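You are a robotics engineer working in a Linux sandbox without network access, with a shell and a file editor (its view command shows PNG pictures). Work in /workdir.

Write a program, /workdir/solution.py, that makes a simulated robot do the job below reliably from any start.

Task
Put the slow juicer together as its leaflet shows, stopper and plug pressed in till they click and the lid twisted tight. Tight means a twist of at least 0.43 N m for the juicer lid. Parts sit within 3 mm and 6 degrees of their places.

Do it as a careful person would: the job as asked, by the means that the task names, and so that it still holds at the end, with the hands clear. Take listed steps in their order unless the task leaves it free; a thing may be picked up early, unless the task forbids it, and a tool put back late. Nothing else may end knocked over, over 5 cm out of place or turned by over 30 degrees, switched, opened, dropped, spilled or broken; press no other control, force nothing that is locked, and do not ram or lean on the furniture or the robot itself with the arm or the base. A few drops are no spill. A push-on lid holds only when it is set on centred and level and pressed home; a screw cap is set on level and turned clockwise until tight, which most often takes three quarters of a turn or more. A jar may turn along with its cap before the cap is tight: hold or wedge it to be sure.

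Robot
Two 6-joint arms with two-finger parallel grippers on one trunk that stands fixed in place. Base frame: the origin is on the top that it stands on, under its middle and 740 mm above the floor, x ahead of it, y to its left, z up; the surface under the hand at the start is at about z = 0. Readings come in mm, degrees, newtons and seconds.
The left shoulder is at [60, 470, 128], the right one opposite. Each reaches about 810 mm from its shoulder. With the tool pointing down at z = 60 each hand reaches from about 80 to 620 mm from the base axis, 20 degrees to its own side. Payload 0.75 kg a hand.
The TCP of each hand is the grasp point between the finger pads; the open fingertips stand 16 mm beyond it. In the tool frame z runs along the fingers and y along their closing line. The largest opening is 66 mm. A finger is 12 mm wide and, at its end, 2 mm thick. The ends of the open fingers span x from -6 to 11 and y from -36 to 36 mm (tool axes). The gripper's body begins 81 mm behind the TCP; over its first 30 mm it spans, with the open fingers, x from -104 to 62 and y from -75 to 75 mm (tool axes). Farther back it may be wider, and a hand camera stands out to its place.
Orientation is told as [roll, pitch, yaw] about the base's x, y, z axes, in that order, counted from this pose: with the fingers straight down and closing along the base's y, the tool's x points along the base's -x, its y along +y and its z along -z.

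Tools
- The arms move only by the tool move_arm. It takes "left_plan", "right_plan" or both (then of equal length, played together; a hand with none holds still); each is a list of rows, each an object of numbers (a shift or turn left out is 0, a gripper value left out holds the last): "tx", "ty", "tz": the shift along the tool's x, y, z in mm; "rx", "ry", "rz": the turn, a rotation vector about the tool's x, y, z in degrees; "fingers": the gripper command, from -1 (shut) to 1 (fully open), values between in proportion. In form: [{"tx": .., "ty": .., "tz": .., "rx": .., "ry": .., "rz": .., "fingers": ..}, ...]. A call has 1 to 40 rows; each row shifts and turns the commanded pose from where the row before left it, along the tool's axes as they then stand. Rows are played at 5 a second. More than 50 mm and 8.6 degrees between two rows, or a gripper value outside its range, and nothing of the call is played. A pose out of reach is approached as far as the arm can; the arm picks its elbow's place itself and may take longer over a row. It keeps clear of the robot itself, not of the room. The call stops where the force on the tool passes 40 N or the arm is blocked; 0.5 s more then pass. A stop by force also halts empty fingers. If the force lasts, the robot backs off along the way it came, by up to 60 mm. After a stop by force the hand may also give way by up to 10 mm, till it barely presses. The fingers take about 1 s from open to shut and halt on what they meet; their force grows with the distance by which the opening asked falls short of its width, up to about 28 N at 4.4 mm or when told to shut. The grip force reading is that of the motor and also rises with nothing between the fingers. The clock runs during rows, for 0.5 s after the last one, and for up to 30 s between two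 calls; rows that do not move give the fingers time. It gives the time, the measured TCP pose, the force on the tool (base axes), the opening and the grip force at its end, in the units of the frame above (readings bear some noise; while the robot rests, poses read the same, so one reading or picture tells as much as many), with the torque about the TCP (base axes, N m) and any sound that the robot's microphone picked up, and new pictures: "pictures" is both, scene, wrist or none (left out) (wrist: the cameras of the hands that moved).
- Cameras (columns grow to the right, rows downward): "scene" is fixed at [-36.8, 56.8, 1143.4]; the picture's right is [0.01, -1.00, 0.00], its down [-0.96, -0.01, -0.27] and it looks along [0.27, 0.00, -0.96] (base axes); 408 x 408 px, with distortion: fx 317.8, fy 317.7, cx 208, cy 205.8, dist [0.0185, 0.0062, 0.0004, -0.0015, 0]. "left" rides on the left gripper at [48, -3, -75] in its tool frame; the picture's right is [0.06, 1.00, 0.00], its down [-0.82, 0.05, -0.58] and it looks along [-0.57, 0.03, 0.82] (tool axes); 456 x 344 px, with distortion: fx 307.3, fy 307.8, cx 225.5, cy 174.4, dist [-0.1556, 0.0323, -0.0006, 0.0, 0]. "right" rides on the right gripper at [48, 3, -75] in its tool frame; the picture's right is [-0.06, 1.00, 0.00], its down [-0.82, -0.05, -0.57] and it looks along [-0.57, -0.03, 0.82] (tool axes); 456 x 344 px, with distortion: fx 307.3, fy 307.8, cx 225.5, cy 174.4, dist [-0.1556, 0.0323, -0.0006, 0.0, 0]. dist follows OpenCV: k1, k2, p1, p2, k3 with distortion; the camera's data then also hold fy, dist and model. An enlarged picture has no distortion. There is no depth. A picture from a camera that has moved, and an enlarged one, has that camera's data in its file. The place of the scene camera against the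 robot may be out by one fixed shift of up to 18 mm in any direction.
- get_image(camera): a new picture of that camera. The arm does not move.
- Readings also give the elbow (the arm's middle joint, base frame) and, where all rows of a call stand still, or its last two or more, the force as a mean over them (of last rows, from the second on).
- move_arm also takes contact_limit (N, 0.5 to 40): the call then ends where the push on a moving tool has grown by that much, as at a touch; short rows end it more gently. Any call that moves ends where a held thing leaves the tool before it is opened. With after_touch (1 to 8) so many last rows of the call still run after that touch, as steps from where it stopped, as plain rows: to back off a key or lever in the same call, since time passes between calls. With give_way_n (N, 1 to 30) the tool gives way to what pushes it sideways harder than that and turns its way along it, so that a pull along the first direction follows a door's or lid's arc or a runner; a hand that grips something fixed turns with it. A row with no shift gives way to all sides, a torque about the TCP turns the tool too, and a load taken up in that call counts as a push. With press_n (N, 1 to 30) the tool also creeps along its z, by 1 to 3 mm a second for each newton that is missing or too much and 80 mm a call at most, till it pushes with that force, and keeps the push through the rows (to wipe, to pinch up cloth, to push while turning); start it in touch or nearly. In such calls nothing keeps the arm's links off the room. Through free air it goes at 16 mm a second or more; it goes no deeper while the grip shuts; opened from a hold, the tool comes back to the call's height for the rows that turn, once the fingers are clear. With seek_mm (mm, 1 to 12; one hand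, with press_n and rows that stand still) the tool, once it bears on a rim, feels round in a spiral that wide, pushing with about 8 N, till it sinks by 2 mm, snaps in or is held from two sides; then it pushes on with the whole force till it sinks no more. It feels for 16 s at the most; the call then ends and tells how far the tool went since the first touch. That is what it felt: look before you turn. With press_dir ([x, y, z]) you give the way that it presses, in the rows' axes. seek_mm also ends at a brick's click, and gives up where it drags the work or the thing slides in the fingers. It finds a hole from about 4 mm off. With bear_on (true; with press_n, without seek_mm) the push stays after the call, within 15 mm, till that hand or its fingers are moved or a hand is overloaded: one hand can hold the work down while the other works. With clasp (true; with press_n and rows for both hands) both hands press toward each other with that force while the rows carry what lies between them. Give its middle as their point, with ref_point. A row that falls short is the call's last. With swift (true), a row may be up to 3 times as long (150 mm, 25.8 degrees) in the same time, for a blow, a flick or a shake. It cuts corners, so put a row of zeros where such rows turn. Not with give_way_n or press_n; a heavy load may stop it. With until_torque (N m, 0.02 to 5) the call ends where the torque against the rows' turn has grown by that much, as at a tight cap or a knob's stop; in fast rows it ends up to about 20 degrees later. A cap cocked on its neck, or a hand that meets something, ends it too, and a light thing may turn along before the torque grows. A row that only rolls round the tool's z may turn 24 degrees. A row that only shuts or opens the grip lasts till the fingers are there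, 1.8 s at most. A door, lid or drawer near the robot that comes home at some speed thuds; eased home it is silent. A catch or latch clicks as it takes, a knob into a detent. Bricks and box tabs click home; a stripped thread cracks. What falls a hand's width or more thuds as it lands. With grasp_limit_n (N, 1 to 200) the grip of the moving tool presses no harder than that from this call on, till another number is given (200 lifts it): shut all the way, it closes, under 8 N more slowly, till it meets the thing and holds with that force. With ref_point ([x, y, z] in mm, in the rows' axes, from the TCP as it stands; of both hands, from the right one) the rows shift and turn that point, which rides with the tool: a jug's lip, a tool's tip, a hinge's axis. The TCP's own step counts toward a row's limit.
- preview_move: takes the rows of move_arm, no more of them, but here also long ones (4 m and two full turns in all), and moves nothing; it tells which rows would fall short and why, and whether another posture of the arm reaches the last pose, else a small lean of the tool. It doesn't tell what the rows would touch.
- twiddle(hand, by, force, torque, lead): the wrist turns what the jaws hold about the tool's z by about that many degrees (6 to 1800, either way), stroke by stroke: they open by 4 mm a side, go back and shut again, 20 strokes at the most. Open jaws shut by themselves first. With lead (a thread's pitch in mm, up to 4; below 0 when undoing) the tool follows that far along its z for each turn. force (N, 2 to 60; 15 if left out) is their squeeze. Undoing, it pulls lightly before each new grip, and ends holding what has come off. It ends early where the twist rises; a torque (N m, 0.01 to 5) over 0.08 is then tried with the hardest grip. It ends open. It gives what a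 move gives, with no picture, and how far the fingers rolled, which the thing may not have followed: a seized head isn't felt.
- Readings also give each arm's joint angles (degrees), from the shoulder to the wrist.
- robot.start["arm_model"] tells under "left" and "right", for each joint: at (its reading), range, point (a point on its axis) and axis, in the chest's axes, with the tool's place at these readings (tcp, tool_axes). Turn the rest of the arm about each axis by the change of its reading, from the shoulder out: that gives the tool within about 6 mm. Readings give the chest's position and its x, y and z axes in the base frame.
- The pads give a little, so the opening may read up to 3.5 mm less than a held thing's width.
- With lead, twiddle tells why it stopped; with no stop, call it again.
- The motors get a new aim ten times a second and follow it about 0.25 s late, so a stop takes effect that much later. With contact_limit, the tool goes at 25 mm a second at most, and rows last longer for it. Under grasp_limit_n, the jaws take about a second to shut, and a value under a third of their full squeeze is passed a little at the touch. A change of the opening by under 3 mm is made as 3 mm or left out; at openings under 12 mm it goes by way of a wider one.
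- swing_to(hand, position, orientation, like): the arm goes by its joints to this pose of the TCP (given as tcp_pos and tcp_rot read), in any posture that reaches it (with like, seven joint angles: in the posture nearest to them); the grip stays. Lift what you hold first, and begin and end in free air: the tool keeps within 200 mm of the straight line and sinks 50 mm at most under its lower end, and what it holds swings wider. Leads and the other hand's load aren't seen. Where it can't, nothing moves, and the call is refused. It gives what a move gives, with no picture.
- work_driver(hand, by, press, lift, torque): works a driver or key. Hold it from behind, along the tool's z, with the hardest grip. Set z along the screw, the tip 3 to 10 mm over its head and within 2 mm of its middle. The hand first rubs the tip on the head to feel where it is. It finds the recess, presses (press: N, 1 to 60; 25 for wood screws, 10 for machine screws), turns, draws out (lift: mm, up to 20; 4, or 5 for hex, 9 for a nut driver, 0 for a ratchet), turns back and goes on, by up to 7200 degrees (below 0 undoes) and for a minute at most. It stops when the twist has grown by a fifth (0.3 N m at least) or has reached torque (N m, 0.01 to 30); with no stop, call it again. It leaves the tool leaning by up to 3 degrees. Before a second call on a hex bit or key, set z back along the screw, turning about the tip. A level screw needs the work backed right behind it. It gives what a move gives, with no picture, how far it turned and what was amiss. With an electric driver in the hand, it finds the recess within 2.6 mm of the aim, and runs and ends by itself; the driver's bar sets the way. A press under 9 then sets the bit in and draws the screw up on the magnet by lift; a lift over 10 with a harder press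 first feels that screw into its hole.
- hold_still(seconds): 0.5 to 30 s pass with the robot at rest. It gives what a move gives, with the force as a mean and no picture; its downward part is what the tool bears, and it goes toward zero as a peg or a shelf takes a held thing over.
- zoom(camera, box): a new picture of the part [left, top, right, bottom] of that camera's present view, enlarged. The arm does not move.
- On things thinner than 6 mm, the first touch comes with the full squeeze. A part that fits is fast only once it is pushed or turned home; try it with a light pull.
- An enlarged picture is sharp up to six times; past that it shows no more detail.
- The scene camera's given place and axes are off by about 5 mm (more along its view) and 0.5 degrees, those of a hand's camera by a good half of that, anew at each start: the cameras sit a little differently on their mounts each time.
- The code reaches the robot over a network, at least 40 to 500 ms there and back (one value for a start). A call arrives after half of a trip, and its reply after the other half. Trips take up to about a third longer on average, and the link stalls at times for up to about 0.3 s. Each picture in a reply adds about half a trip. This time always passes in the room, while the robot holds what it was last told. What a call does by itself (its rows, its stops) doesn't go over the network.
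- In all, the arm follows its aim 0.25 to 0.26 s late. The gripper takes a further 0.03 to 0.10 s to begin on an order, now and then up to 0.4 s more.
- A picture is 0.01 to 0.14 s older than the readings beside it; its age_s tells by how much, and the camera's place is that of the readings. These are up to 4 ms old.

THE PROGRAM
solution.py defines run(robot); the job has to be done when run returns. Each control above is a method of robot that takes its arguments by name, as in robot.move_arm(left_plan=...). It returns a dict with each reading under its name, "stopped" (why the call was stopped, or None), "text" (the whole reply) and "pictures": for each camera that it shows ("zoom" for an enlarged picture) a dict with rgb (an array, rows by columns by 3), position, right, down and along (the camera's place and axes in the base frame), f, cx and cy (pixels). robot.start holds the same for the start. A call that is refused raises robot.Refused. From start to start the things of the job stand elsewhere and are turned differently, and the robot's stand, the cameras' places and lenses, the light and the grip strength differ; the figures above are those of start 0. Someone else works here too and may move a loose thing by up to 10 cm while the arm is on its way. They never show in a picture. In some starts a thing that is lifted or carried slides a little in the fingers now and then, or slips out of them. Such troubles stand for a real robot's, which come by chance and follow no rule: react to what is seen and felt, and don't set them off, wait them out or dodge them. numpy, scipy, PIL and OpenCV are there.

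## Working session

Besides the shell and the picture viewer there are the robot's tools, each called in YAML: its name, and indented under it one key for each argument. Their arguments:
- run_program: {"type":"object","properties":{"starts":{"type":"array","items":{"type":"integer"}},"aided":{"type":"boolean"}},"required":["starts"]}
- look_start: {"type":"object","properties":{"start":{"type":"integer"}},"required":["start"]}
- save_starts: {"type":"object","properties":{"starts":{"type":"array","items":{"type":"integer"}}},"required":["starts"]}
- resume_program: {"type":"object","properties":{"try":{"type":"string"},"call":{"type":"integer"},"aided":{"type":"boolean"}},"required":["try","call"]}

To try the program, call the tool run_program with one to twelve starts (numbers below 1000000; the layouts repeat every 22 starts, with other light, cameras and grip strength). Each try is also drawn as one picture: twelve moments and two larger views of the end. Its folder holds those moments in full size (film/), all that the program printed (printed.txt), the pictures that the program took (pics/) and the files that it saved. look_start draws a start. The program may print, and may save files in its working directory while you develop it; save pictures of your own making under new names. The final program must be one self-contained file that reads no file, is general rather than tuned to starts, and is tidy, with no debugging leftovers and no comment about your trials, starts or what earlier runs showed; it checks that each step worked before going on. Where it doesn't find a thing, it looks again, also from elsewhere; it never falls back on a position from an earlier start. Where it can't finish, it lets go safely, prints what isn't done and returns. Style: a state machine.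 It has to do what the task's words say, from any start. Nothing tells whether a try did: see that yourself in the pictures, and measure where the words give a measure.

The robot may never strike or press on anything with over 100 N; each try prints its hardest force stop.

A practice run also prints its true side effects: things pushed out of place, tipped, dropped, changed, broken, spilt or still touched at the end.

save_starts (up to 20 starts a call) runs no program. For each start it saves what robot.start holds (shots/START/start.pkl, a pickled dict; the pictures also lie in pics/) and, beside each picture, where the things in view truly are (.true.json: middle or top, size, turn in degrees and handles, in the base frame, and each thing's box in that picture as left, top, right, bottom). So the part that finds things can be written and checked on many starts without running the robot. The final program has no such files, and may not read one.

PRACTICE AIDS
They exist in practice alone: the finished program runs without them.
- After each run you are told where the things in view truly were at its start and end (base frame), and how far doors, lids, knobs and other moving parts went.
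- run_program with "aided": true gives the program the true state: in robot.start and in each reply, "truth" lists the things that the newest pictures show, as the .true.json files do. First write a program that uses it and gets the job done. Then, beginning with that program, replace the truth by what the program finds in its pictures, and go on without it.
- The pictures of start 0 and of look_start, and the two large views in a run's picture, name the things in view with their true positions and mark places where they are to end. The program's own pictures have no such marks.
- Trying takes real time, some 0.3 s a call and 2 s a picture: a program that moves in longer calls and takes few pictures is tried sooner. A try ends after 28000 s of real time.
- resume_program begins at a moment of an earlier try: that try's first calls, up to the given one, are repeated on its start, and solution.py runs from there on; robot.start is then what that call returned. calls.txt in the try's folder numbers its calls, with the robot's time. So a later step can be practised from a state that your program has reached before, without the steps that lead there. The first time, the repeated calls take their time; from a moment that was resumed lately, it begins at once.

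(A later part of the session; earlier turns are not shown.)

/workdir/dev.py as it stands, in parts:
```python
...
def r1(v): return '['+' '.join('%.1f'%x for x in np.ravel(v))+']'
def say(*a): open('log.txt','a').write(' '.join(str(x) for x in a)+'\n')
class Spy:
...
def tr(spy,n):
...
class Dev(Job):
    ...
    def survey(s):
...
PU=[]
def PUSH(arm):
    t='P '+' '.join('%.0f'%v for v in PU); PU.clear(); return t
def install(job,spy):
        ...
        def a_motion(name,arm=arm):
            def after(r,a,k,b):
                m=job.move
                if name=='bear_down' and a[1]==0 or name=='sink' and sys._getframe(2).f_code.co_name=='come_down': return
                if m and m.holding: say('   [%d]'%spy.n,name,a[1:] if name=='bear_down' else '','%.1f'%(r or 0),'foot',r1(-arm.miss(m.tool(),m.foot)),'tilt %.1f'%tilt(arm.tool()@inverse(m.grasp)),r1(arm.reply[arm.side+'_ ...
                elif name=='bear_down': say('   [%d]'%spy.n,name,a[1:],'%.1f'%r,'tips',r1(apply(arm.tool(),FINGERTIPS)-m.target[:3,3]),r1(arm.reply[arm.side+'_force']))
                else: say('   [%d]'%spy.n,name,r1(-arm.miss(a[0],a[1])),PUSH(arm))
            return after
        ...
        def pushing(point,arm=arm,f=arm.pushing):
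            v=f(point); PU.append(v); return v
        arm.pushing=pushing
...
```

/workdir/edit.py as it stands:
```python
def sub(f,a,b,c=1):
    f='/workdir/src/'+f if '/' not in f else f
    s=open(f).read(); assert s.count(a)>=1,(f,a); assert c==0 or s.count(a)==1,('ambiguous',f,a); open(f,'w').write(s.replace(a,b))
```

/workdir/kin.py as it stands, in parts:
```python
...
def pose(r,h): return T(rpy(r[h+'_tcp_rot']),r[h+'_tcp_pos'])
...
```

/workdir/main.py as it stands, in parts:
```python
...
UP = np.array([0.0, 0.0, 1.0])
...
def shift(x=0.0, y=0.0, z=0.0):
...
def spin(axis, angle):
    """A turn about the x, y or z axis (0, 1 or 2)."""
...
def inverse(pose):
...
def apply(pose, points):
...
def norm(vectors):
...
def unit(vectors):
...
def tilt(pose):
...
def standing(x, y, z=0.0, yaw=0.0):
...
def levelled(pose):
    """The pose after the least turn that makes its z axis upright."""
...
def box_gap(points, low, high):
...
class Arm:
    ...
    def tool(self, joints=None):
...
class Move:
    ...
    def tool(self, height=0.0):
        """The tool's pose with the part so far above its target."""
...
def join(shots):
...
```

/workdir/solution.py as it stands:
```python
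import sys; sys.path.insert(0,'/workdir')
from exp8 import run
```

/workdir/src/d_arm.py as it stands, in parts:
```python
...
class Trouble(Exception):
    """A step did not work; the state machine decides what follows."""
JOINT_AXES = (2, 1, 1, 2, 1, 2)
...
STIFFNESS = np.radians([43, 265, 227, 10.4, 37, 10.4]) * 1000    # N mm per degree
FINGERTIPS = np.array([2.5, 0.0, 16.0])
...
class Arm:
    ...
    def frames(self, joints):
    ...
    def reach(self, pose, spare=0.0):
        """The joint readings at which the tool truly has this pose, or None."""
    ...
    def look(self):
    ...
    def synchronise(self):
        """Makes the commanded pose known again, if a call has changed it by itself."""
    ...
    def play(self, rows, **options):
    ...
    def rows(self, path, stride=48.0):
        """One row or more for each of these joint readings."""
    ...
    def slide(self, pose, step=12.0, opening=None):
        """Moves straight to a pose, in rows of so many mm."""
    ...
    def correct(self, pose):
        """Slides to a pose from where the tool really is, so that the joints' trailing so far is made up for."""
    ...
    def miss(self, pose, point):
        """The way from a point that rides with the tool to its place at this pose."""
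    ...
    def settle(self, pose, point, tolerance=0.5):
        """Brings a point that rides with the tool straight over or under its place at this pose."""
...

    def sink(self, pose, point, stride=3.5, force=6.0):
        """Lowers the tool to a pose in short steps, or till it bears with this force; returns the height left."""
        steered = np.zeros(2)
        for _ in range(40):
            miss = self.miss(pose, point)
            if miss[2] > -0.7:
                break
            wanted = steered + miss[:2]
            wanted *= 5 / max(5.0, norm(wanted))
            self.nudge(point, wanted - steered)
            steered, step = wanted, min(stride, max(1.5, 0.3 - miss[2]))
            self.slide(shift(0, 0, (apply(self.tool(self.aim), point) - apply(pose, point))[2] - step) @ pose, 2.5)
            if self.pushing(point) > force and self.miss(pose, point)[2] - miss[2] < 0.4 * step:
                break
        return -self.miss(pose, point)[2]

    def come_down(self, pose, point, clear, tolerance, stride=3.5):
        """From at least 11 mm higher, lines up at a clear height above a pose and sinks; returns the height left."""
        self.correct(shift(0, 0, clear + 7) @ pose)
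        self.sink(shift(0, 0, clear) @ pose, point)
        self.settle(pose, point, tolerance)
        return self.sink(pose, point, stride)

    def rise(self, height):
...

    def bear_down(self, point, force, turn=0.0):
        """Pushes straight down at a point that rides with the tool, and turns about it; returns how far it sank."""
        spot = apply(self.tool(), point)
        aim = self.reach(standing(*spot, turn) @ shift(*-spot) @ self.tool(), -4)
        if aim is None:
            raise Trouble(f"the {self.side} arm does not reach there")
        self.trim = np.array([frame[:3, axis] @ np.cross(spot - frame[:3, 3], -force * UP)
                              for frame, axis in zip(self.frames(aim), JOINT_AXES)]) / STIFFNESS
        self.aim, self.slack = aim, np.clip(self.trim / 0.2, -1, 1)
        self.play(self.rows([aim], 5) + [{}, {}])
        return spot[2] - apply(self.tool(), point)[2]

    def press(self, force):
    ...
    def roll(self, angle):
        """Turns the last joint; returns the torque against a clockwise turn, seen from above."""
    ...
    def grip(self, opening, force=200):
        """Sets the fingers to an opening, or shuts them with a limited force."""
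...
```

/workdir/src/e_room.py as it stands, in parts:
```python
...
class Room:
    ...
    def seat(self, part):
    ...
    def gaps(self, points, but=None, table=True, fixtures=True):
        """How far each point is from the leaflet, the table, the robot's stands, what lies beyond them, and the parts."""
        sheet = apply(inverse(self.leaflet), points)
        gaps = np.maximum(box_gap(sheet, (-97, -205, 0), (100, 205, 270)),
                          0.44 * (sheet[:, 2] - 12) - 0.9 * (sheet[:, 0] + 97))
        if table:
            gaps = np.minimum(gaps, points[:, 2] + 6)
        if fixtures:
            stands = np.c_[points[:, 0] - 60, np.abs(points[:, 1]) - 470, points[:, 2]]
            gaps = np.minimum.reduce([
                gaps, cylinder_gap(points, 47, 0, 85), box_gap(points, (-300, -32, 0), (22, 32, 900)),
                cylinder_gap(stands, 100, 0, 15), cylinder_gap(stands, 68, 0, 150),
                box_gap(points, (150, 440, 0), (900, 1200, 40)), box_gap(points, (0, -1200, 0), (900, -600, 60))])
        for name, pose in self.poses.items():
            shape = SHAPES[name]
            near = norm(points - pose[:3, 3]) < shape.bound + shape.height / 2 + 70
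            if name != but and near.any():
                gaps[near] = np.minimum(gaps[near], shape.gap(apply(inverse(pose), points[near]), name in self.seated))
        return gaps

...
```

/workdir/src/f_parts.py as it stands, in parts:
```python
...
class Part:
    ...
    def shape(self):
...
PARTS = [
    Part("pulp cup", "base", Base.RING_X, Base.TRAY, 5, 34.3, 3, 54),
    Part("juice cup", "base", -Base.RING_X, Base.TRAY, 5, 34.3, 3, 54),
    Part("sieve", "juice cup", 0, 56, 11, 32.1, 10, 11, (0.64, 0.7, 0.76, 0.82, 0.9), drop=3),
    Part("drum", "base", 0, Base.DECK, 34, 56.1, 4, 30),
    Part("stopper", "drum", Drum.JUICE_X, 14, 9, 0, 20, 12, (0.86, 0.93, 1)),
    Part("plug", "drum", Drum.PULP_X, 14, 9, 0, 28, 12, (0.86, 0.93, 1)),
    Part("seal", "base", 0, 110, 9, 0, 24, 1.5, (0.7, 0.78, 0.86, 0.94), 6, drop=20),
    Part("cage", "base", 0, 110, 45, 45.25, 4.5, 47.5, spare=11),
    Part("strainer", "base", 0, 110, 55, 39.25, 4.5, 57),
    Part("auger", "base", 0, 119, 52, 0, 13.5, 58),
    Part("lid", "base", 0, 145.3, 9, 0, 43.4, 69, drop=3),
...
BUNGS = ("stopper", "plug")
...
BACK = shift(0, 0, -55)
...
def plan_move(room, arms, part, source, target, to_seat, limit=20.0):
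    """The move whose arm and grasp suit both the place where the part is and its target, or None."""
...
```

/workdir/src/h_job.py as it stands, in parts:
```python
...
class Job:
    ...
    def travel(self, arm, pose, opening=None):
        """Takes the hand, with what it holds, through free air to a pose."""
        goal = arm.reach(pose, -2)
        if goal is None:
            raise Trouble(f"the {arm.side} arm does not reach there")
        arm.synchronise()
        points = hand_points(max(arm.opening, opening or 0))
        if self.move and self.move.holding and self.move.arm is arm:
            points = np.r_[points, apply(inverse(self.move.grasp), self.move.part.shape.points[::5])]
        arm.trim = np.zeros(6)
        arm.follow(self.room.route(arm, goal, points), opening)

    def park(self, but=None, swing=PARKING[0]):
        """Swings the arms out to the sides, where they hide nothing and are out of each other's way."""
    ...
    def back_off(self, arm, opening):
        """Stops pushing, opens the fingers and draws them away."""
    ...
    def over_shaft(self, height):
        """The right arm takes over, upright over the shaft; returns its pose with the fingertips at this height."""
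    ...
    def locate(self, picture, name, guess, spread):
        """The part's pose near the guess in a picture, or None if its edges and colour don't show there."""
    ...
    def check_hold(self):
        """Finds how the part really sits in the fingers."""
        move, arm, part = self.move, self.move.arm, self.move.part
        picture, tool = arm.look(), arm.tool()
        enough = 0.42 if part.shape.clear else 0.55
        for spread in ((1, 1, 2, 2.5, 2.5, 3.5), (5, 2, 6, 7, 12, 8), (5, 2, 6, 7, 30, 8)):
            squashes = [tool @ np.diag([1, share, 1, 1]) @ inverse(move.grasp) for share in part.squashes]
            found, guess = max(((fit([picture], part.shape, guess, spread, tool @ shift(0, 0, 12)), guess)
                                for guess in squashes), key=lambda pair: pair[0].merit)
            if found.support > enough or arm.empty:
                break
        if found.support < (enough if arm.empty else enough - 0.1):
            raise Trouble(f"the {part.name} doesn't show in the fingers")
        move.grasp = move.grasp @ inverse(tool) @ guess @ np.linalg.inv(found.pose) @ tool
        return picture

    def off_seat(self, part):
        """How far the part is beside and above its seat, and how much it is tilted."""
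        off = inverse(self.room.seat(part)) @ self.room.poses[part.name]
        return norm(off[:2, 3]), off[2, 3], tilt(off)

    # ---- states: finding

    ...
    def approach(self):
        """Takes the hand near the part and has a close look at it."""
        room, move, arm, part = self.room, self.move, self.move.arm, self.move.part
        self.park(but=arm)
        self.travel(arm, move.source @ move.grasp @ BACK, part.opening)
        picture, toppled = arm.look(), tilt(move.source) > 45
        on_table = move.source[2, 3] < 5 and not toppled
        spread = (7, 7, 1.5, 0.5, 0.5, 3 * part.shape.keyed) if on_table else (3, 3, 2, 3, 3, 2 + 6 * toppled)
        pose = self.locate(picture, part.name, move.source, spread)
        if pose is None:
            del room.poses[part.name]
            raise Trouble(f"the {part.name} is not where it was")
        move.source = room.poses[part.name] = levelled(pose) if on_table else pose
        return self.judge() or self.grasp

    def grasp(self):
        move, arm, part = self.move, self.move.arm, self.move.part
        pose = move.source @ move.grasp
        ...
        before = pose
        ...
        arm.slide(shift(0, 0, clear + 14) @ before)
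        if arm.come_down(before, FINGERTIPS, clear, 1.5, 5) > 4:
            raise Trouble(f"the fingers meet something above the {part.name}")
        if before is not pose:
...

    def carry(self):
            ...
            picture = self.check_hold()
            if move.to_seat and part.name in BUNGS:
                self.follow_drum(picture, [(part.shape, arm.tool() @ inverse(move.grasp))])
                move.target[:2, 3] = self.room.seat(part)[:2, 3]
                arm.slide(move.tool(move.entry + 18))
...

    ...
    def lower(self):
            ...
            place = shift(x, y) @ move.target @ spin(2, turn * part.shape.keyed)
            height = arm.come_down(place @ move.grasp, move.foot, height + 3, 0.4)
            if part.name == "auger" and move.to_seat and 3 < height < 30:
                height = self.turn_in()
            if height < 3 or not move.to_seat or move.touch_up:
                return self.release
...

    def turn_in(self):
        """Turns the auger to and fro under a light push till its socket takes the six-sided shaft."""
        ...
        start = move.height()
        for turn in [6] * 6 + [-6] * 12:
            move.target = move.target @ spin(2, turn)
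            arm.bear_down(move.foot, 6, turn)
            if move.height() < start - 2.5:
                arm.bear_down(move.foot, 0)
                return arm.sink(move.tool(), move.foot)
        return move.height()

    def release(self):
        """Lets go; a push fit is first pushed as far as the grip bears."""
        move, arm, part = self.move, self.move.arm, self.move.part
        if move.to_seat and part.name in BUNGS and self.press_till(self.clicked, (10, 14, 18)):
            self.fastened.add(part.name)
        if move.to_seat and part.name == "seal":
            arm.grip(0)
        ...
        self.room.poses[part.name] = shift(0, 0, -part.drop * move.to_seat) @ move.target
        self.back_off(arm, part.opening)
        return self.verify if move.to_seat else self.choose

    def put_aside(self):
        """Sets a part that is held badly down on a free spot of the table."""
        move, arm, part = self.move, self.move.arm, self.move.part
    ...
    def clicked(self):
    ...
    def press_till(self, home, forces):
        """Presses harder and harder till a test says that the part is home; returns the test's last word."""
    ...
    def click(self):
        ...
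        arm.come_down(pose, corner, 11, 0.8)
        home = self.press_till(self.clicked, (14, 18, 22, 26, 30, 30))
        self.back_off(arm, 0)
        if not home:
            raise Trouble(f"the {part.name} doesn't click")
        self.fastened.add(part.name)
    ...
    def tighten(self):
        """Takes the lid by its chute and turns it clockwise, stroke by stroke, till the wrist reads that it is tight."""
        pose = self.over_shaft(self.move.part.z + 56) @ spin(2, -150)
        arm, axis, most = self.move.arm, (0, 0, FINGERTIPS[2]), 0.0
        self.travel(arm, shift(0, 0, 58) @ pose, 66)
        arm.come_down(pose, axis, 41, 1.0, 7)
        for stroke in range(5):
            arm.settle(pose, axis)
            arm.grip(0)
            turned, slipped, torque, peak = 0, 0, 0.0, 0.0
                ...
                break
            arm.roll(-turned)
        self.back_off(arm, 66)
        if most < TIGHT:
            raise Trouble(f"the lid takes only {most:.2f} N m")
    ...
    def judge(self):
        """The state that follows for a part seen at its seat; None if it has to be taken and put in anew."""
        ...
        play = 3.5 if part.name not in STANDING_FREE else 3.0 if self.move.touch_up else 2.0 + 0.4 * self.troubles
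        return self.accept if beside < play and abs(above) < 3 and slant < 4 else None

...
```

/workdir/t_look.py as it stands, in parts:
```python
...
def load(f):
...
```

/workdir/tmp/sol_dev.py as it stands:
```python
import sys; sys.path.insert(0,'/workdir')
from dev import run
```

View /workdir/tmp/m.png

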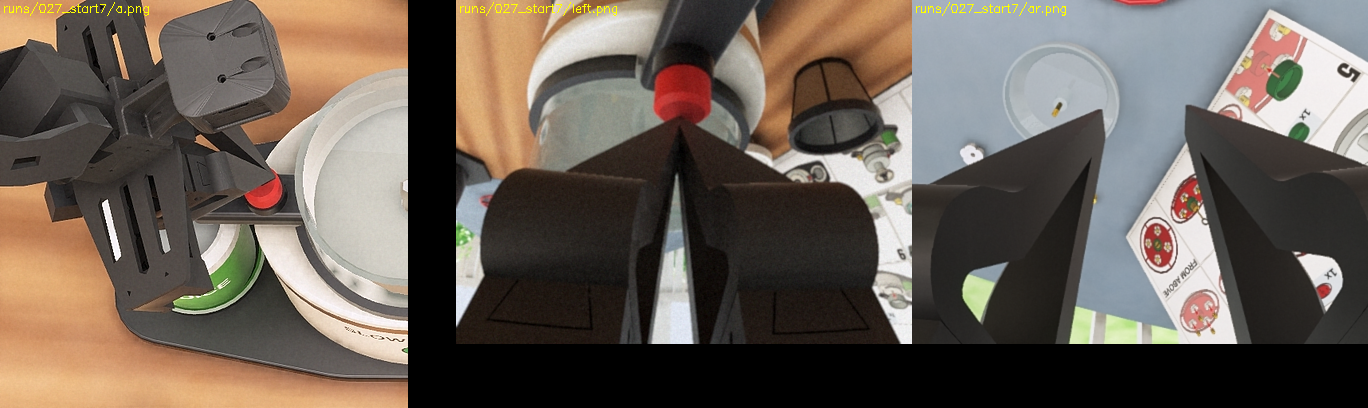

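```bash
cd /workdir; cp tmp/sol_dev.py solution.py; cat > t_hold.py <<'E'
from t_look import *
P={p.name:p for p in PARTS}
names=sys.argv[1].split(',')
for n in names:
  for f in sorted(glob.glob('runs/025_start*/p*.pkl')+glob.glob('runs/026_start*/p*.pkl')):
    d=pickle.load(open(f,'rb'))
    if d['name']!=n: continue
    if d['kind']=='look': first=True; continue
    if not first: continue
    first=False; d,pic=load(f); t=d['truth'].get(n); tool=d['fingers'][1]; sh=SHAPES[n]; c=(0,0,sh.height/2)
    T=apply(inverse(d['C']),t['centre']); cam=pic.pose[:3,3]; u=unit(T-cam); y=tool[:3,1]; v=np.cross(y,u); M=np.array([u,v,y])
    prior=tool@inverse(d['grasp']); out='%s %s lean %3.0f open %.1f prior %s'%(n,f[5:15],np.degrees(np.arcsin(tool[2,0])),d['fingers'][0],M@(apply(prior,c)-T))
    for k in {'sieve':(.6,.64,.7,.76),'seal':(.78,.82,.86,.9)}.get(n,(.88,.92,.96,1)) if len(P[n].squashes)>1 else (1,):
        G=tool@np.diag([1,k,1,1])@inverse(d['grasp']); o=fit([pic],sh,G,(1,1,2,2.5,2.5,3.5),tool@shift(0,0,12))
        g=d['grasp']@inverse(tool)@G@np.linalg.inv(o.pose)@tool; e=M@(apply(tool@inverse(g),c)-T)
        out+=' | %.2f %s'%(o.merit,' '.join('%4.1f'%x for x in e))
    print(out)
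E
python t_hold.py stopper,plug,seal,sieve,auger,drum,lid | sed 's/ \+/ /g'
```

```text
stopper 025_start4 lean 20 open 17.5 prior [ 1.8 -0.16 0.21] | 0.64 0.4 -0.3 -0.8 | 0.69 0.7 -0.3 -0.8 | 0.76 1.9 -0.2 -0.7 | 0.73 2.7 -0.2 -0.8
stopper 025_start6 lean -10 open 17.6 prior [ 0.71 1.4 -0.8 ] | 0.58 -0.8 1.1 -0.8 | 0.63 -0.5 1.1 -0.7 | 0.65 0.7 1.1 -0.6 | 0.63 1.1 1.1 -0.5
stopper 026_start4 lean 20 open 17.5 prior [ 1.2 -0.19 0.43] | 0.62 0.0 -0.5 0.0 | 0.71 0.4 -0.4 0.1 | 0.78 1.5 -0.4 0.1 | 0.74 2.2 -0.4 0.0
stopper 026_start6 lean -10 open 17.6 prior [ 0.91 1.09 -1.49] | 0.54 -0.7 1.1 -0.6 | 0.57 -0.2 1.1 -0.6 | 0.61 0.9 1.1 -0.5 | 0.61 1.6 1.0 -0.6
stopper 026_start7 lean -30 open 17.5 prior [ 0.52 0.99 -1.1 ] | 0.55 0.1 0.6 -0.8 | 0.60 0.8 0.5 -0.7 | 0.61 1.6 0.5 -0.5 | 0.56 2.3 0.5 -0.5
stopper 026_start8 lean 20 open 17.6 prior [ 2.55 0.75 -0.34] | 0.48 1.2 0.9 0.8 | 0.56 0.9 0.9 0.8 | 0.56 1.7 0.9 0.9 | 0.56 2.6 0.8 0.8
plug 025_start4 lean -29 open 25.2 prior [2.39 0.29 0.07] | 0.51 -0.3 0.5 0.4 | 0.56 1.0 0.3 0.3 | 0.65 3.3 0.1 0.3 | 0.63 3.7 0.1 0.1
plug 025_start6 lean 1 open 25.2 prior [ 1.84 -1.53 0.65] | 0.52 -0.5 -1.5 0.8 | 0.57 -0.8 -1.5 0.4 | 0.60 1.0 -1.4 0.4 | 0.57 1.4 -1.5 0.7
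plug 026_start4 lean -29 open 25.2 prior [1.04 0.51 0.22] | 0.52 -1.7 0.3 -0.0 | 0.60 -0.2 0.2 -0.3 | 0.64 2.1 -0.1 -0.4 | 0.61 3.2 -0.1 -0.5
plug 026_start6 lean 1 open 25.2 prior [ 1.99 -2.23 0.35] | 0.49 0.7 -2.2 0.5 | 0.58 1.1 -2.2 0.3 | 0.63 1.8 -2.2 0.0 | 0.57 2.8 -2.1 0.2
plug 026_start7 lean 9 open 25.1 prior [2.05 2.03 0.48] | 0.51 0.7 1.8 0.6 | 0.60 0.3 1.7 0.1 | 0.65 1.4 1.8 0.0 | 0.57 2.4 1.8 0.1
plug 026_start8 lean 10 open 25.1 prior [1.27 0.03 1.08] | 0.51 -0.8 -0.2 0.7 | 0.62 0.4 -0.2 1.0 | 0.62 1.5 -0.3 1.0 | 0.60 2.3 -0.3 1.0
seal 026_start4 lean 10 open 19.7 prior [ 1.1 0.14 -1.64] | 0.60 -1.2 0.2 -0.9 | 0.65 -0.2 0.1 -0.8 | 0.66 1.2 0.2 -0.8 | 0.63 2.2 0.1 -0.7
seal 026_start6 lean 1 open 18.9 prior [ 0.5 -0.99 2.05] | 0.60 0.0 -1.3 0.5 | 0.64 0.8 -1.3 0.5 | 0.63 2.1 -1.3 0.3 | 0.60 2.6 -1.2 0.3
seal 026_start7 lean -10 open 19.8 prior [ 2.05 -0.67 1.13] | 0.56 1.8 -0.9 1.6 | 0.61 1.4 -0.8 1.2 | 0.63 2.3 -0.8 1.3 | 0.60 3.4 -0.8 1.3
seal 026_start8 lean 0 open 18.6 prior [ 0.11 -1.63 1.15] | 0.60 -0.2 -1.2 0.8 | 0.63 0.6 -1.2 0.7 | 0.60 1.3 -1.3 0.6 | 0.58 2.1 -1.3 0.5
sieve 025_start4 lean -10 open 5.3 prior [-2.34 -5.53 -2.58] | 0.52 -5.2 -1.8 -2.9 | 0.62 -2.1 -1.0 -2.2 | 0.58 3.5 -0.1 -1.3 | 0.35 -1.7 -0.8 -2.0
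sieve 025_start6 lean -9 open 4.5 prior [-1.34 -3.89 0.02] | 0.44 -4.4 -4.0 -1.6 | 0.63 -3.3 -2.7 0.1 | 0.78 3.2 -1.4 0.3 | 0.53 5.6 -0.7 1.6
sieve 026_start4 lean -9 open 5.5 prior [-3.01 -5.71 -3.43] | 0.43 -4.1 -2.3 -1.9 | 0.60 0.7 0.4 -3.1 | 0.49 3.3 -1.5 -1.8 | 0.37 -4.2 -2.0 -3.3
sieve 026_start6 lean -9 open 0.0 prior [-58.65 17.46 6.66] | 0.03 -60.2 13.7 5.0 | 0.05 -59.7 14.9 6.0 | 0.05 -57.1 14.5 7.5 | 0.02 -56.8 15.6 7.3
sieve 026_start6 lean -9 open 4.5 prior [-1.87 -3.77 -0.47] | 0.45 -5.9 -3.6 -1.8 | 0.63 -4.0 -2.6 -0.2 | 0.76 3.2 -0.9 -0.3 | 0.52 4.0 -0.6 1.3
sieve 026_start7 lean -20 open 4.9 prior [-0.01 -5.23 -3.13] | 0.61 -0.1 -2.9 -2.4 | 0.69 4.2 -1.5 -2.4 | 0.44 2.7 -2.5 -1.8 | 0.36 2.5 -1.3 -2.5
sieve 026_start7 lean 4 open 5.3 prior [-4.18 -0.82 -3.38] | 0.63 -6.0 -1.9 -3.7 | 0.63 -0.3 -1.2 -2.9 | 0.49 -4.4 -0.5 -0.9 | 0.45 -5.3 -0.2 -2.5
sieve 026_start8 lean -9 open 5.9 prior [-2.05 -4.82 -2.67] | 0.55 2.5 -2.2 -2.5 | 0.47 1.8 -1.3 -0.9 | 0.41 -1.8 -1.8 -2.0 | 0.35 -1.3 -2.3 -2.3
auger 026_start4 lean 1 open 12.7 prior [ 2.76 -0.54 1.02] | 0.67 2.6 -0.9 0.4
auger 026_start6 lean 1 open 12.7 prior [ 0.56 1.31 -0.75] | 0.70 0.3 1.3 -1.2
auger 026_start6 lean -1 open 12.9 prior [-2.04 0.97 0.07] | 0.68 -2.9 0.2 0.6
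auger 026_start6 lean -1 open 12.9 prior [-3.12 0.46 0.81] | 0.62 -3.0 0.3 -0.0
auger 026_start7 lean -9 open 12.9 prior [-1.24 1.92 -0.72] | 0.60 -1.3 1.1 -1.0
auger 026_start8 lean 0 open 12.7 prior [ 0.73 3.16 -0.85] | 0.64 0.0 0.8 -0.1
drum 025_start4 lean -9 open 2.4 prior [ 1.74 -3.22 -0.78] | 0.66 0.4 0.3 0.4
drum 025_start6 lean -19 open 3.1 prior [ 1.29 -0.22 0.56] | 0.66 0.7 -0.9 0.9
drum 026_start4 lean -9 open 2.4 prior [ 1.49 -3.31 0.39] | 0.66 0.9 0.0 0.5
drum 026_start6 lean -19 open 3.1 prior [ 1.65 -0.32 0.79] | 0.69 1.0 -0.7 0.7
drum 026_start7 lean -9 open 2.3 prior [ 2.19 -3.42 -0.86] | 0.62 1.1 -0.5 -0.6
drum 026_start8 lean -19 open 3.5 prior [ 4.02 -3.01 -1.33] | 0.67 0.6 1.2 -0.3
lid 026_start4 lean -29 open 42.0 prior [-1.45 -0.56 -0.17] | 0.48 -1.3 -0.8 -0.2
lid 026_start6 lean -30 open 42.1 prior [ 0.59 -0.4 2.49] | 0.49 0.7 -0.9 1.9
lid 026_start7 lean -29 open 42.6 prior [ 1.8 -1.51 -0.51] | 0.46 2.0 -1.9 -0.2
lid 026_start8 lean -29 open 42.9 prior [ 0.38 -0.44 -1.21] | 0.40 0.6 -0.9 -0.9
```

```bash
cd /workdir; python - <<'E'
from edit import sub
sub('d_arm.py','''    def sink(self, pose, point, stride=3.5, force=6.0):
        """Lowers the tool to a pose in short steps, or till it bears with this force; returns the height left."""
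        steered = np.zeros(2)
''','''    def sink(self, pose, point, stride=3.5, near=0.0):
        """Lowers the tool to a pose in short steps and returns the height left.

        It ends early where the tool bears on something, or merely stalls if it is that near.
        """
        steered, stalled = np.zeros(2), 0.0
''')
sub('d_arm.py','''            if self.pushing(point) > force and self.miss(pose, point)[2] - miss[2] < 0.4 * step:
                break
''','''            stalled = stalled + step if self.miss(pose, point)[2] - miss[2] < 0.4 * step else 0.0
            if self.pushing(point) > 6 and stalled or stalled > 4 and -miss[2] < near:
                break
''')
sub('d_arm.py','''    def come_down(self, pose, point, clear, tolerance, stride=3.5):
        """From at least 11 mm higher, lines up at a clear height above a pose and sinks; returns the height left."""
        self.correct(shift(0, 0, clear + 7) @ pose)
        self.sink(shift(0, 0, clear) @ pose, point)
        self.settle(pose, point, tolerance)
        return self.sink(pose, point, stride)
''','''    def line_up(self, pose, point, clear, tolerance):
        """Comes from at least 11 mm higher to a clear height straight above a pose."""
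        self.correct(shift(0, 0, clear + 7) @ pose)
        self.sink(shift(0, 0, clear) @ pose, point)
        self.settle(pose, point, tolerance)

    def come_down(self, pose, point, clear, tolerance, near=0.0):
        self.line_up(pose, point, clear, tolerance)
        return self.sink(pose, point, near=near)
''')
sub('d_arm.py','''    def bear_down(self, point, force, turn=0.0):
        """Pushes straight down at a point that rides with the tool, and turns about it; returns how far it sank."""
        spot = apply(self.tool(), point)
        aim = self.reach(standing(*spot, turn) @ shift(*-spot) @ self.tool(), -4)
        if aim is None:
            raise Trouble(f"the {self.side} arm does not reach there")
        self.trim = np.array([frame[:3, axis] @ np.cross(spot - frame[:3, 3], -force * UP)
                              for frame, axis in zip(self.frames(aim), JOINT_AXES)]) / STIFFNESS
        self.aim, self.slack = aim, np.clip(self.trim / 0.2, -1, 1)
        self.play(self.rows([aim], 5) + [{}, {}])
        return spot[2] - apply(self.tool(), point)[2]
''','''    def bear_down(self, pose, point, force):
        """Holds the tool over a pose at its present height, and pushes straight down at a point that rides with it."""
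        pose = shift(0, 0, -self.miss(pose, point)[2]) @ pose
        aim = self.reach(pose, -4)
        if aim is None:
            raise Trouble(f"the {self.side} arm does not reach there")
        self.trim = np.array([frame[:3, axis] @ np.cross(apply(pose, point) - frame[:3, 3], -force * UP)
                              for frame, axis in zip(self.frames(aim), JOINT_AXES)]) / STIFFNESS
        self.aim, self.slack = aim, np.clip(self.trim / 0.2, -1, 1)
        self.play(self.rows([aim], 5) + [{}, {}])

    def relax(self):
        self.synchronise()
        self.bear_down(self.tool(), FINGERTIPS, 0)
''')
sub('e_room.py','''box_gap(points, (150, 440, 0), (900, 1200, 40)), box_gap(points, (0, -1200, 0), (900, -600, 60))])''',
'''box_gap(points, (150, 440, 0), (900, 1200, 40)), box_gap(points, (0, -1200, 0), (900, -600, 60)),
                box_gap(points, (350, -1200, 0), (900, -720, 270))])''')
sub('f_parts.py','9, 0, 20, 12, (0.86, 0.93, 1))','9, 0, 20, 12, (0.93,))')
sub('f_parts.py','9, 0, 28, 12, (0.86, 0.93, 1))','9, 0, 28, 12, (0.93,))')
sub('f_parts.py','(0.7, 0.78, 0.86, 0.94), 6','(0.81,), 6')
sub('f_parts.py','39.25, 4.5, 57)','39.25, 4.5, 59.5)')
sub('f_parts.py','"auger", "base", 0, 119,','"auger", "base", 0, 120,')
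sub('h_job.py','''        arm.synchronise()
        arm.bear_down(FINGERTIPS, 0)
        here''','''        arm.relax()
        here''')
sub('h_job.py','''        room, move, arm, part = self.room, self.move, self.move.arm, self.move.part
        self.park(but=arm)
        self.travel(arm, move.source @ move.grasp @ BACK, part.opening)
        picture, toppled = arm.look(), tilt(move.source) > 45
        on_table = move.source[2, 3] < 5 and not toppled
        spread = (7, 7, 1.5, 0.5, 0.5, 3 * part.shape.keyed) if on_table else (3, 3, 2, 3, 3, 2 + 6 * toppled)
        pose = self.locate(picture, part.name, move.source, spread)
        if pose is None:
            del room.poses[part.name]
            raise Trouble(f"the {part.name} is not where it was")
        move.source = room.poses[part.name] = levelled(pose) if on_table else pose
        return self.judge() or self.grasp

    def grasp(self):
''','''        move, arm, part = self.move, self.move.arm, self.move.part
        self.park(but=arm)
        self.travel(arm, move.source @ move.grasp @ BACK, part.opening)
        move.source = self.room.poses[part.name] = self.look_at_source()
        return self.judge() or self.grasp

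    def look_at_source(self):
        """Where the hand's camera now sees the part that is to be taken."""
        move, part = self.move, self.move.part
        toppled = tilt(move.source) > 45
        on_table = move.source[2, 3] < 5 and not toppled
        spread = (7, 7, 1.5, 0.5, 0.5, 3 * part.shape.keyed) if on_table else (3, 3, 2, 3, 3, 2 + 6 * toppled)
        pose = self.locate(move.arm.look(), part.name, move.source, spread)
        if pose is None:
            del self.room.poses[part.name]
            raise Trouble(f"the {part.name} is not where it was")
        return levelled(pose) if on_table else pose

    def grasp(self):
''')
sub('h_job.py','''        if arm.come_down(before, FINGERTIPS, clear, 1.5, 5) > 4:
''','''        arm.line_up(before, FINGERTIPS, clear, 1.5)
        if norm((self.look_at_source() - move.source)[:2, 3]) > 4:
            raise Trouble(f"the {part.name} has moved")
        if arm.sink(before, FINGERTIPS, 5) > 4:
''')
sub('h_job.py','''            height = arm.come_down(place @ move.grasp, move.foot, height + 3, 0.4)
            if part.name == "auger" and move.to_seat and 3 < height < 30:
                height = self.turn_in()
            if height < 3 or''','''            on_shaft = part.name == "auger" and move.to_seat
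            height = arm.come_down(place @ move.grasp, move.foot, height + 3, 0.4, near=18 if on_shaft else 3)
            if on_shaft and 3 < height < 18:
                height = self.turn_in()
            if height < 3 or''')
sub('h_job.py','''        for turn in [6] * 6 + [-6] * 12:
            move.target = move.target @ spin(2, turn)
            arm.bear_down(move.foot, 6, turn)
            if move.height() < start - 2.5:
                arm.bear_down(move.foot, 0)
                return arm.sink(move.tool(), move.foot)
''','''        for turn in [0] + [6] * 6 + [-6] * 12:
            move.target = move.target @ spin(2, turn)
            arm.bear_down(move.tool(), move.foot, 6)
            if move.height() < start - 4:
                arm.relax()
                return arm.sink(move.tool(), move.foot, near=3)
''')
sub('h_job.py','''        if move.to_seat and part.name in BUNGS and self.press_till(self.clicked, (10, 14, 18)):
            self.fastened.add(part.name)
''','''        if move.to_seat and part.name in BUNGS:
            self.press_till(self.clicked, (10, 14))
''')
sub('h_job.py','''        self.back_off(arm, part.opening)
        return self.verify if move.to_seat else self.choose
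''','''        self.back_off(arm, part.opening)
        if part.name in BUNGS and self.clicked():
            self.fastened.add(part.name)
        return self.verify if move.to_seat else self.choose
''')
sub('h_job.py','''        home = self.press_till(self.clicked, (14, 18, 22, 26, 30, 30))
        self.back_off(arm, 0)
        if not home:
''','''        self.press_till(self.clicked, (10, 14, 18, 22, 26, 30, 30))
        self.back_off(arm, 0)
        if not self.clicked():
''')
sub('h_job.py','''        pose = self.over_shaft(self.move.part.z + 56) @ spin(2, -150)
        arm, axis, most = self.move.arm, (0, 0, FINGERTIPS[2]), 0.0
        self.travel(arm, shift(0, 0, 58) @ pose, 66)
        arm.come_down(pose, axis, 41, 1.0, 7)
        for stroke in range(5):
            arm.settle(pose, axis)
''','''        pose = self.over_shaft(self.move.part.z + 52)
        arm, axis, most = self.move.arm, (0, 0, FINGERTIPS[2]), 0.0
        beside_chute = pose @ shift(55, 0, -55)
        self.travel(arm, beside_chute, 66)
        arm.slide(shift(0, 0, 16) @ pose, 8)
        arm.come_down(pose, axis, 5, 1.0)
        straight = arm.aim[5]
        for stroke in range(5):
            arm.roll(-150 - arm.aim[5])
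            arm.settle(pose, axis)
''')
sub('h_job.py','''            arm.roll(-turned)
        self.back_off(arm, 66)
''','''        arm.roll(straight - arm.aim[5])
        arm.slide(beside_chute, 8)
''')
sub('h_job.py','return self.accept if beside < play and abs(above) < 3 and slant < 4 else None','return self.accept if beside < play and abs(above) < 4.5 and slant < 4 else None')
sub('./dev.py','''                if name=='bear_down' and a[1]==0 or name=='sink' and sys._getframe(2).f_code.co_name=='come_down': return''','''                if name=='bear_down' and a[2]==0 or name=='sink' and sys._getframe(2).f_code.co_name in('come_down','line_up'): return''')
sub('./dev.py','''name,a[1:] if name=='bear_down' else '','%.1f'%(r or 0)''','''name,a[2:] if name=='bear_down' else '','%.1f'%(r or 0)''')
sub('./dev.py','''                elif name=='bear_down': say('   [%d]'%spy.n,name,a[1:],'%.1f'%r,'tips',r1(apply(arm.tool(),FINGERTIPS)-m.target[:3,3]),r1(arm.reply[arm.side+'_force']))
                else: say('   [%d]'%spy.n,name,''','''                else: say('   [%d]'%spy.n,'come_down',''')
sub('./dev.py','''v=f(point); PU.append(v); return v''','''v=f(point); L=sys._getframe(1).f_locals; PU.append('%.0f/%.1f'%(v,-arm.miss(L['pose'],point)[2])); return v''')
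sub('./dev.py','''' '.join('%.0f'%v for v in PU)''','''' '.join(PU)''')
E
./build.sh; python lint.py; cat > exp9.py <<'E'
from dev import *
import dataclasses
def run(robot):
    import dev; dev.T0=time.time()
    spy=Spy(robot); job=spy.job=Dev(spy); job.C=np.eye(4); job.until='juice cup'; install(job,spy); job.run()
    sv=PARTS[2]; room=job.room
    for tips,sq in[(11,5),(11,10),(14,200),(14,8),(17,200),(17,8),(8,200),(8,8),(19.5,200),(19.5,8)]:
        part=dataclasses.replace(sv,tips=tips,squeeze=sq,squashes=tuple(np.arange(.6,1.01,.03)))
        src=levelled(room.poses['sieve']); src[2,3]=0
        m=job.move=plan_move(room,job.arms,part,src,src,False); m.target=m.source.copy()
        say('#### tips',tips,'squeeze',sq)
        try:
            job.approach(); job.grasp(); job.check_hold(); m.arm.rise(20); job.check_hold()
            m.arm.come_down(m.tool(2),m.foot,20,1,near=4); job.release(); job.approach()
        except Trouble as e:
            say('TROUBLE',e); m.arm.synchronise(); m.arm.grip(30); m.holding=False; m.arm.rise(40); job.survey()
    # play of the juice cup in its ring
    room.seated.discard('juice cup'); part=PARTS[1]
    for ang in(0,90,180,270,45):
        m=job.move=plan_move(room,job.arms,part,room.poses['juice cup'],room.seat(part),True); m.target=m.source.copy()
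        job.approach(); arm=m.arm; rise=arm.rise; arm.rise=lambda h:0; job.grasp(); arm.rise=rise
        m.target[:2,3]=room.seat(part)[:2,3]+6*np.array([np.cos(np.radians(ang)),np.sin(np.radians(ang))])
        arm.settle(m.tool(),m.foot); say('#### pushed',ang,tr(spy,'juice cup')); job.release(); job.approach()
E
echo "import sys; sys.path.insert(0,'/workdir')
from exp9 import run" > solution.py; ls tmp/cal3*
```

```text
unused local arc in __init__
unused local x in __init__
unused local cube in bodies
unused local random in route
unused globals set()
unused attrs set()
long []
tmp/cal3_-7_316_1143.pkl
tmp/cal3_-87_803_1060.pkl
tmp/cal3_30_-163_1170.pkl
tmp/cal3_70_236_1130.pkl
```

run_program:
  starts: [8,7]
  aided: true

```text
start 8: the program ran to its end; ended at 1183 s after 882 calls; force stops 1, the hardest at 40 N; side effects: none; picture: runs/028_start8/film.png
truly, at the start (base frame, mm): juicer base middle [320.0, -70.0, 69.0], turned -90.0 degrees; juice cup middle [228.0, -385.0, 35.0], turned 12.0 degrees; pulp cup middle [264.0, -513.0, 35.0], turned 75.0 degrees; foam sieve middle [161.0, -211.0, 12.0], turned -107.0 degrees; juicer drum middle [475.0, 190.0, 25.0], turned -90.0 degrees; shaft seal middle [156.0, -124.0, 5.0], turned -175.0 degrees; wiper cage middle [354.0, -339.0, 28.0], turned -94.0 degrees; juice strainer middle [571.0, -400.0, 33.0], turned -117.0 degrees; juicer auger middle [404.0, -457.0, 35.0], turned 69.0 degrees; feed hopper middle [467.0, -40.0, 18.0], turned -77.0 degrees; food pusher middle [183.0, 13.0, 40.0], turned 69.0 degrees; drip stopper middle [212.0, -76.0, 11.0], turned 16.0 degrees; pulp plug middle [127.0, -343.0, 11.0], turned -26.0 degrees; juicer lid middle [136.0, 165.0, 46.0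], turned -91.0 degrees; puzzle slider middle [325.0, 480.0, 14.0], turned -90.0 degrees; puzzle slider middle [325.0, 565.0, 14.0], turned -90.0 degrees
truly, at the end (base frame, mm): juicer base middle [337.0, -86.0, 69.0], turned -95.0 degrees; juice cup middle [326.0, 68.0, 52.0], turned -14.0 degrees; pulp cup middle [328.0, -217.0, 47.0], turned 131.0 degrees; foam sieve middle [154.0, -224.0, 12.0], turned -105.0 degrees; juicer drum middle [475.0, 190.0, 25.0], turned -90.0 degrees; shaft seal middle [156.0, -124.0, 5.0], turned -175.0 degrees; wiper cage middle [354.0, -339.0, 28.0], turned -94.0 degrees; juice strainer middle [571.0, -400.0, 33.0], turned -117.0 degrees; juicer auger middle [404.0, -457.0, 35.0], turned 69.0 degrees; feed hopper middle [467.0, -40.0, 18.0], turned -77.0 degrees; food pusher middle [183.0, 13.0, 40.0], turned 69.0 degrees; drip stopper middle [212.0, -76.0, 11.0], turned 16.0 degrees; pulp plug middle [127.0, -343.0, 11.0], turned -26.0 degrees; juicer lid middle [136.0, 165.0, 46.0], turned -91.0 degrees; juicer leaflet middle [634.0, -70.0, 133.0], turned -90.0 degrees; feeder leaflet middle [429.0, -950.0, 133.0], turned -90.0 degrees
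lower: the juice cup stays 6 mm above its place
lower: the right arm stopped in row 30 (right hand): the force on the tool passed its limit at 40 N (the readings are from after the stop); the commanded pose is now the measured one
carry: the juice cup doesn't show in the fingers
put_aside: the juice cup has to be taken anew
lower: the juice cup stays 6 mm above its place
Not done: the sieve is not in its place.
Not done: the drum is not in its place.
Not done: the stopper is not in its place.
Not done: the plug is not in its place.
Not done: the seal is not in its place.
Not done: the cage is not in its place.
Not done: the strainer is not in its place.
Not done: the auger is not in its place.
Not done: the lid is not in its place.
Not done: the hopper is not in its place.
Not done: the pusher is not in its place.

start 7: the program ran to its end; ended at 711 s after 515 calls; force stops 0; side effects: none; picture: runs/028_start7/film.png
truly, at the start (base frame, mm): juicer base middle [348.0, -46.0, 69.0], turned -87.0 degrees; juice cup middle [297.0, -338.0, 35.0], turned -91.0 degrees; pulp cup middle [313.0, -457.0, 35.0], turned -117.0 degrees; foam sieve middle [108.0, -203.0, 12.0], turned 71.0 degrees; juicer drum middle [515.0, 170.0, 25.0], turned -87.0 degrees; shaft seal middle [128.0, 64.0, 5.0], turned -92.0 degrees; wiper cage middle [478.0, -370.0, 28.0], turned -91.0 degrees; juice strainer middle [521.0, -48.0, 33.0], turned 21.0 degrees; juicer auger middle [618.0, -402.0, 35.0], turned 68.0 degrees; feed hopper middle [515.0, -206.0, 18.0], turned -76.0 degrees; food pusher middle [203.0, 36.0, 40.0], turned 2.0 degrees; drip stopper middle [231.0, -187.0, 11.0], turned -174.0 degrees; pulp plug middle [226.0, 107.0, 11.0], turned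 -62.0 degrees; juicer lid middle [343.0, 314.0, 46.0], turned 128.0 degrees; juicer leaflet middle [688.0, -57.0, 133.0], turned -90.0 degrees
truly, at the end (base frame, mm): juicer base middle [348.0, -46.0, 69.0], turned -87.0 degrees; juice cup middle [343.0, 88.0, 47.0], turned -80.0 degrees; pulp cup middle [354.0, -178.0, 47.0], turned -64.0 degrees; foam sieve middle [97.0, -252.0, 12.0], turned 75.0 degrees; juicer drum middle [515.0, 170.0, 25.0], turned -87.0 degrees; shaft seal middle [128.0, 64.0, 5.0], turned -92.0 degrees; wiper cage middle [478.0, -370.0, 28.0], turned -91.0 degrees; juice strainer middle [521.0, -48.0, 33.0], turned 21.0 degrees; juicer auger middle [618.0, -402.0, 35.0], turned 68.0 degrees; feed hopper middle [515.0, -206.0, 18.0], turned -76.0 degrees; food pusher middle [203.0, 36.0, 40.0], turned 2.0 degrees; drip stopper middle [231.0, -187.0, 11.0], turned -174.0 degrees; pulp plug middle [226.0, 107.0, 11.0], turned -62.0 degrees; juicer lid middle [343.0, 314.0, 46.0], turned 128.0 degrees; feeder cover middle [200.0, -715.0, 15.0], turned -90.0 degrees; nectar basin middle [200.0, -950.0, 34.0], turned -90.0 degrees
Not done: the sieve is not in its place.
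Not done: the drum is not in its place.
Not done: the stopper is not in its place.
Not done: the plug is not in its place.
Not done: the seal is not in its place.
Not done: the cage is not in its place.
Not done: the strainer is not in its place.
Not done: the auger is not in its place.
Not done: the lid is not in its place.
Not done: the hopper is not in its place.
Not done: the pusher is not in its place.
```

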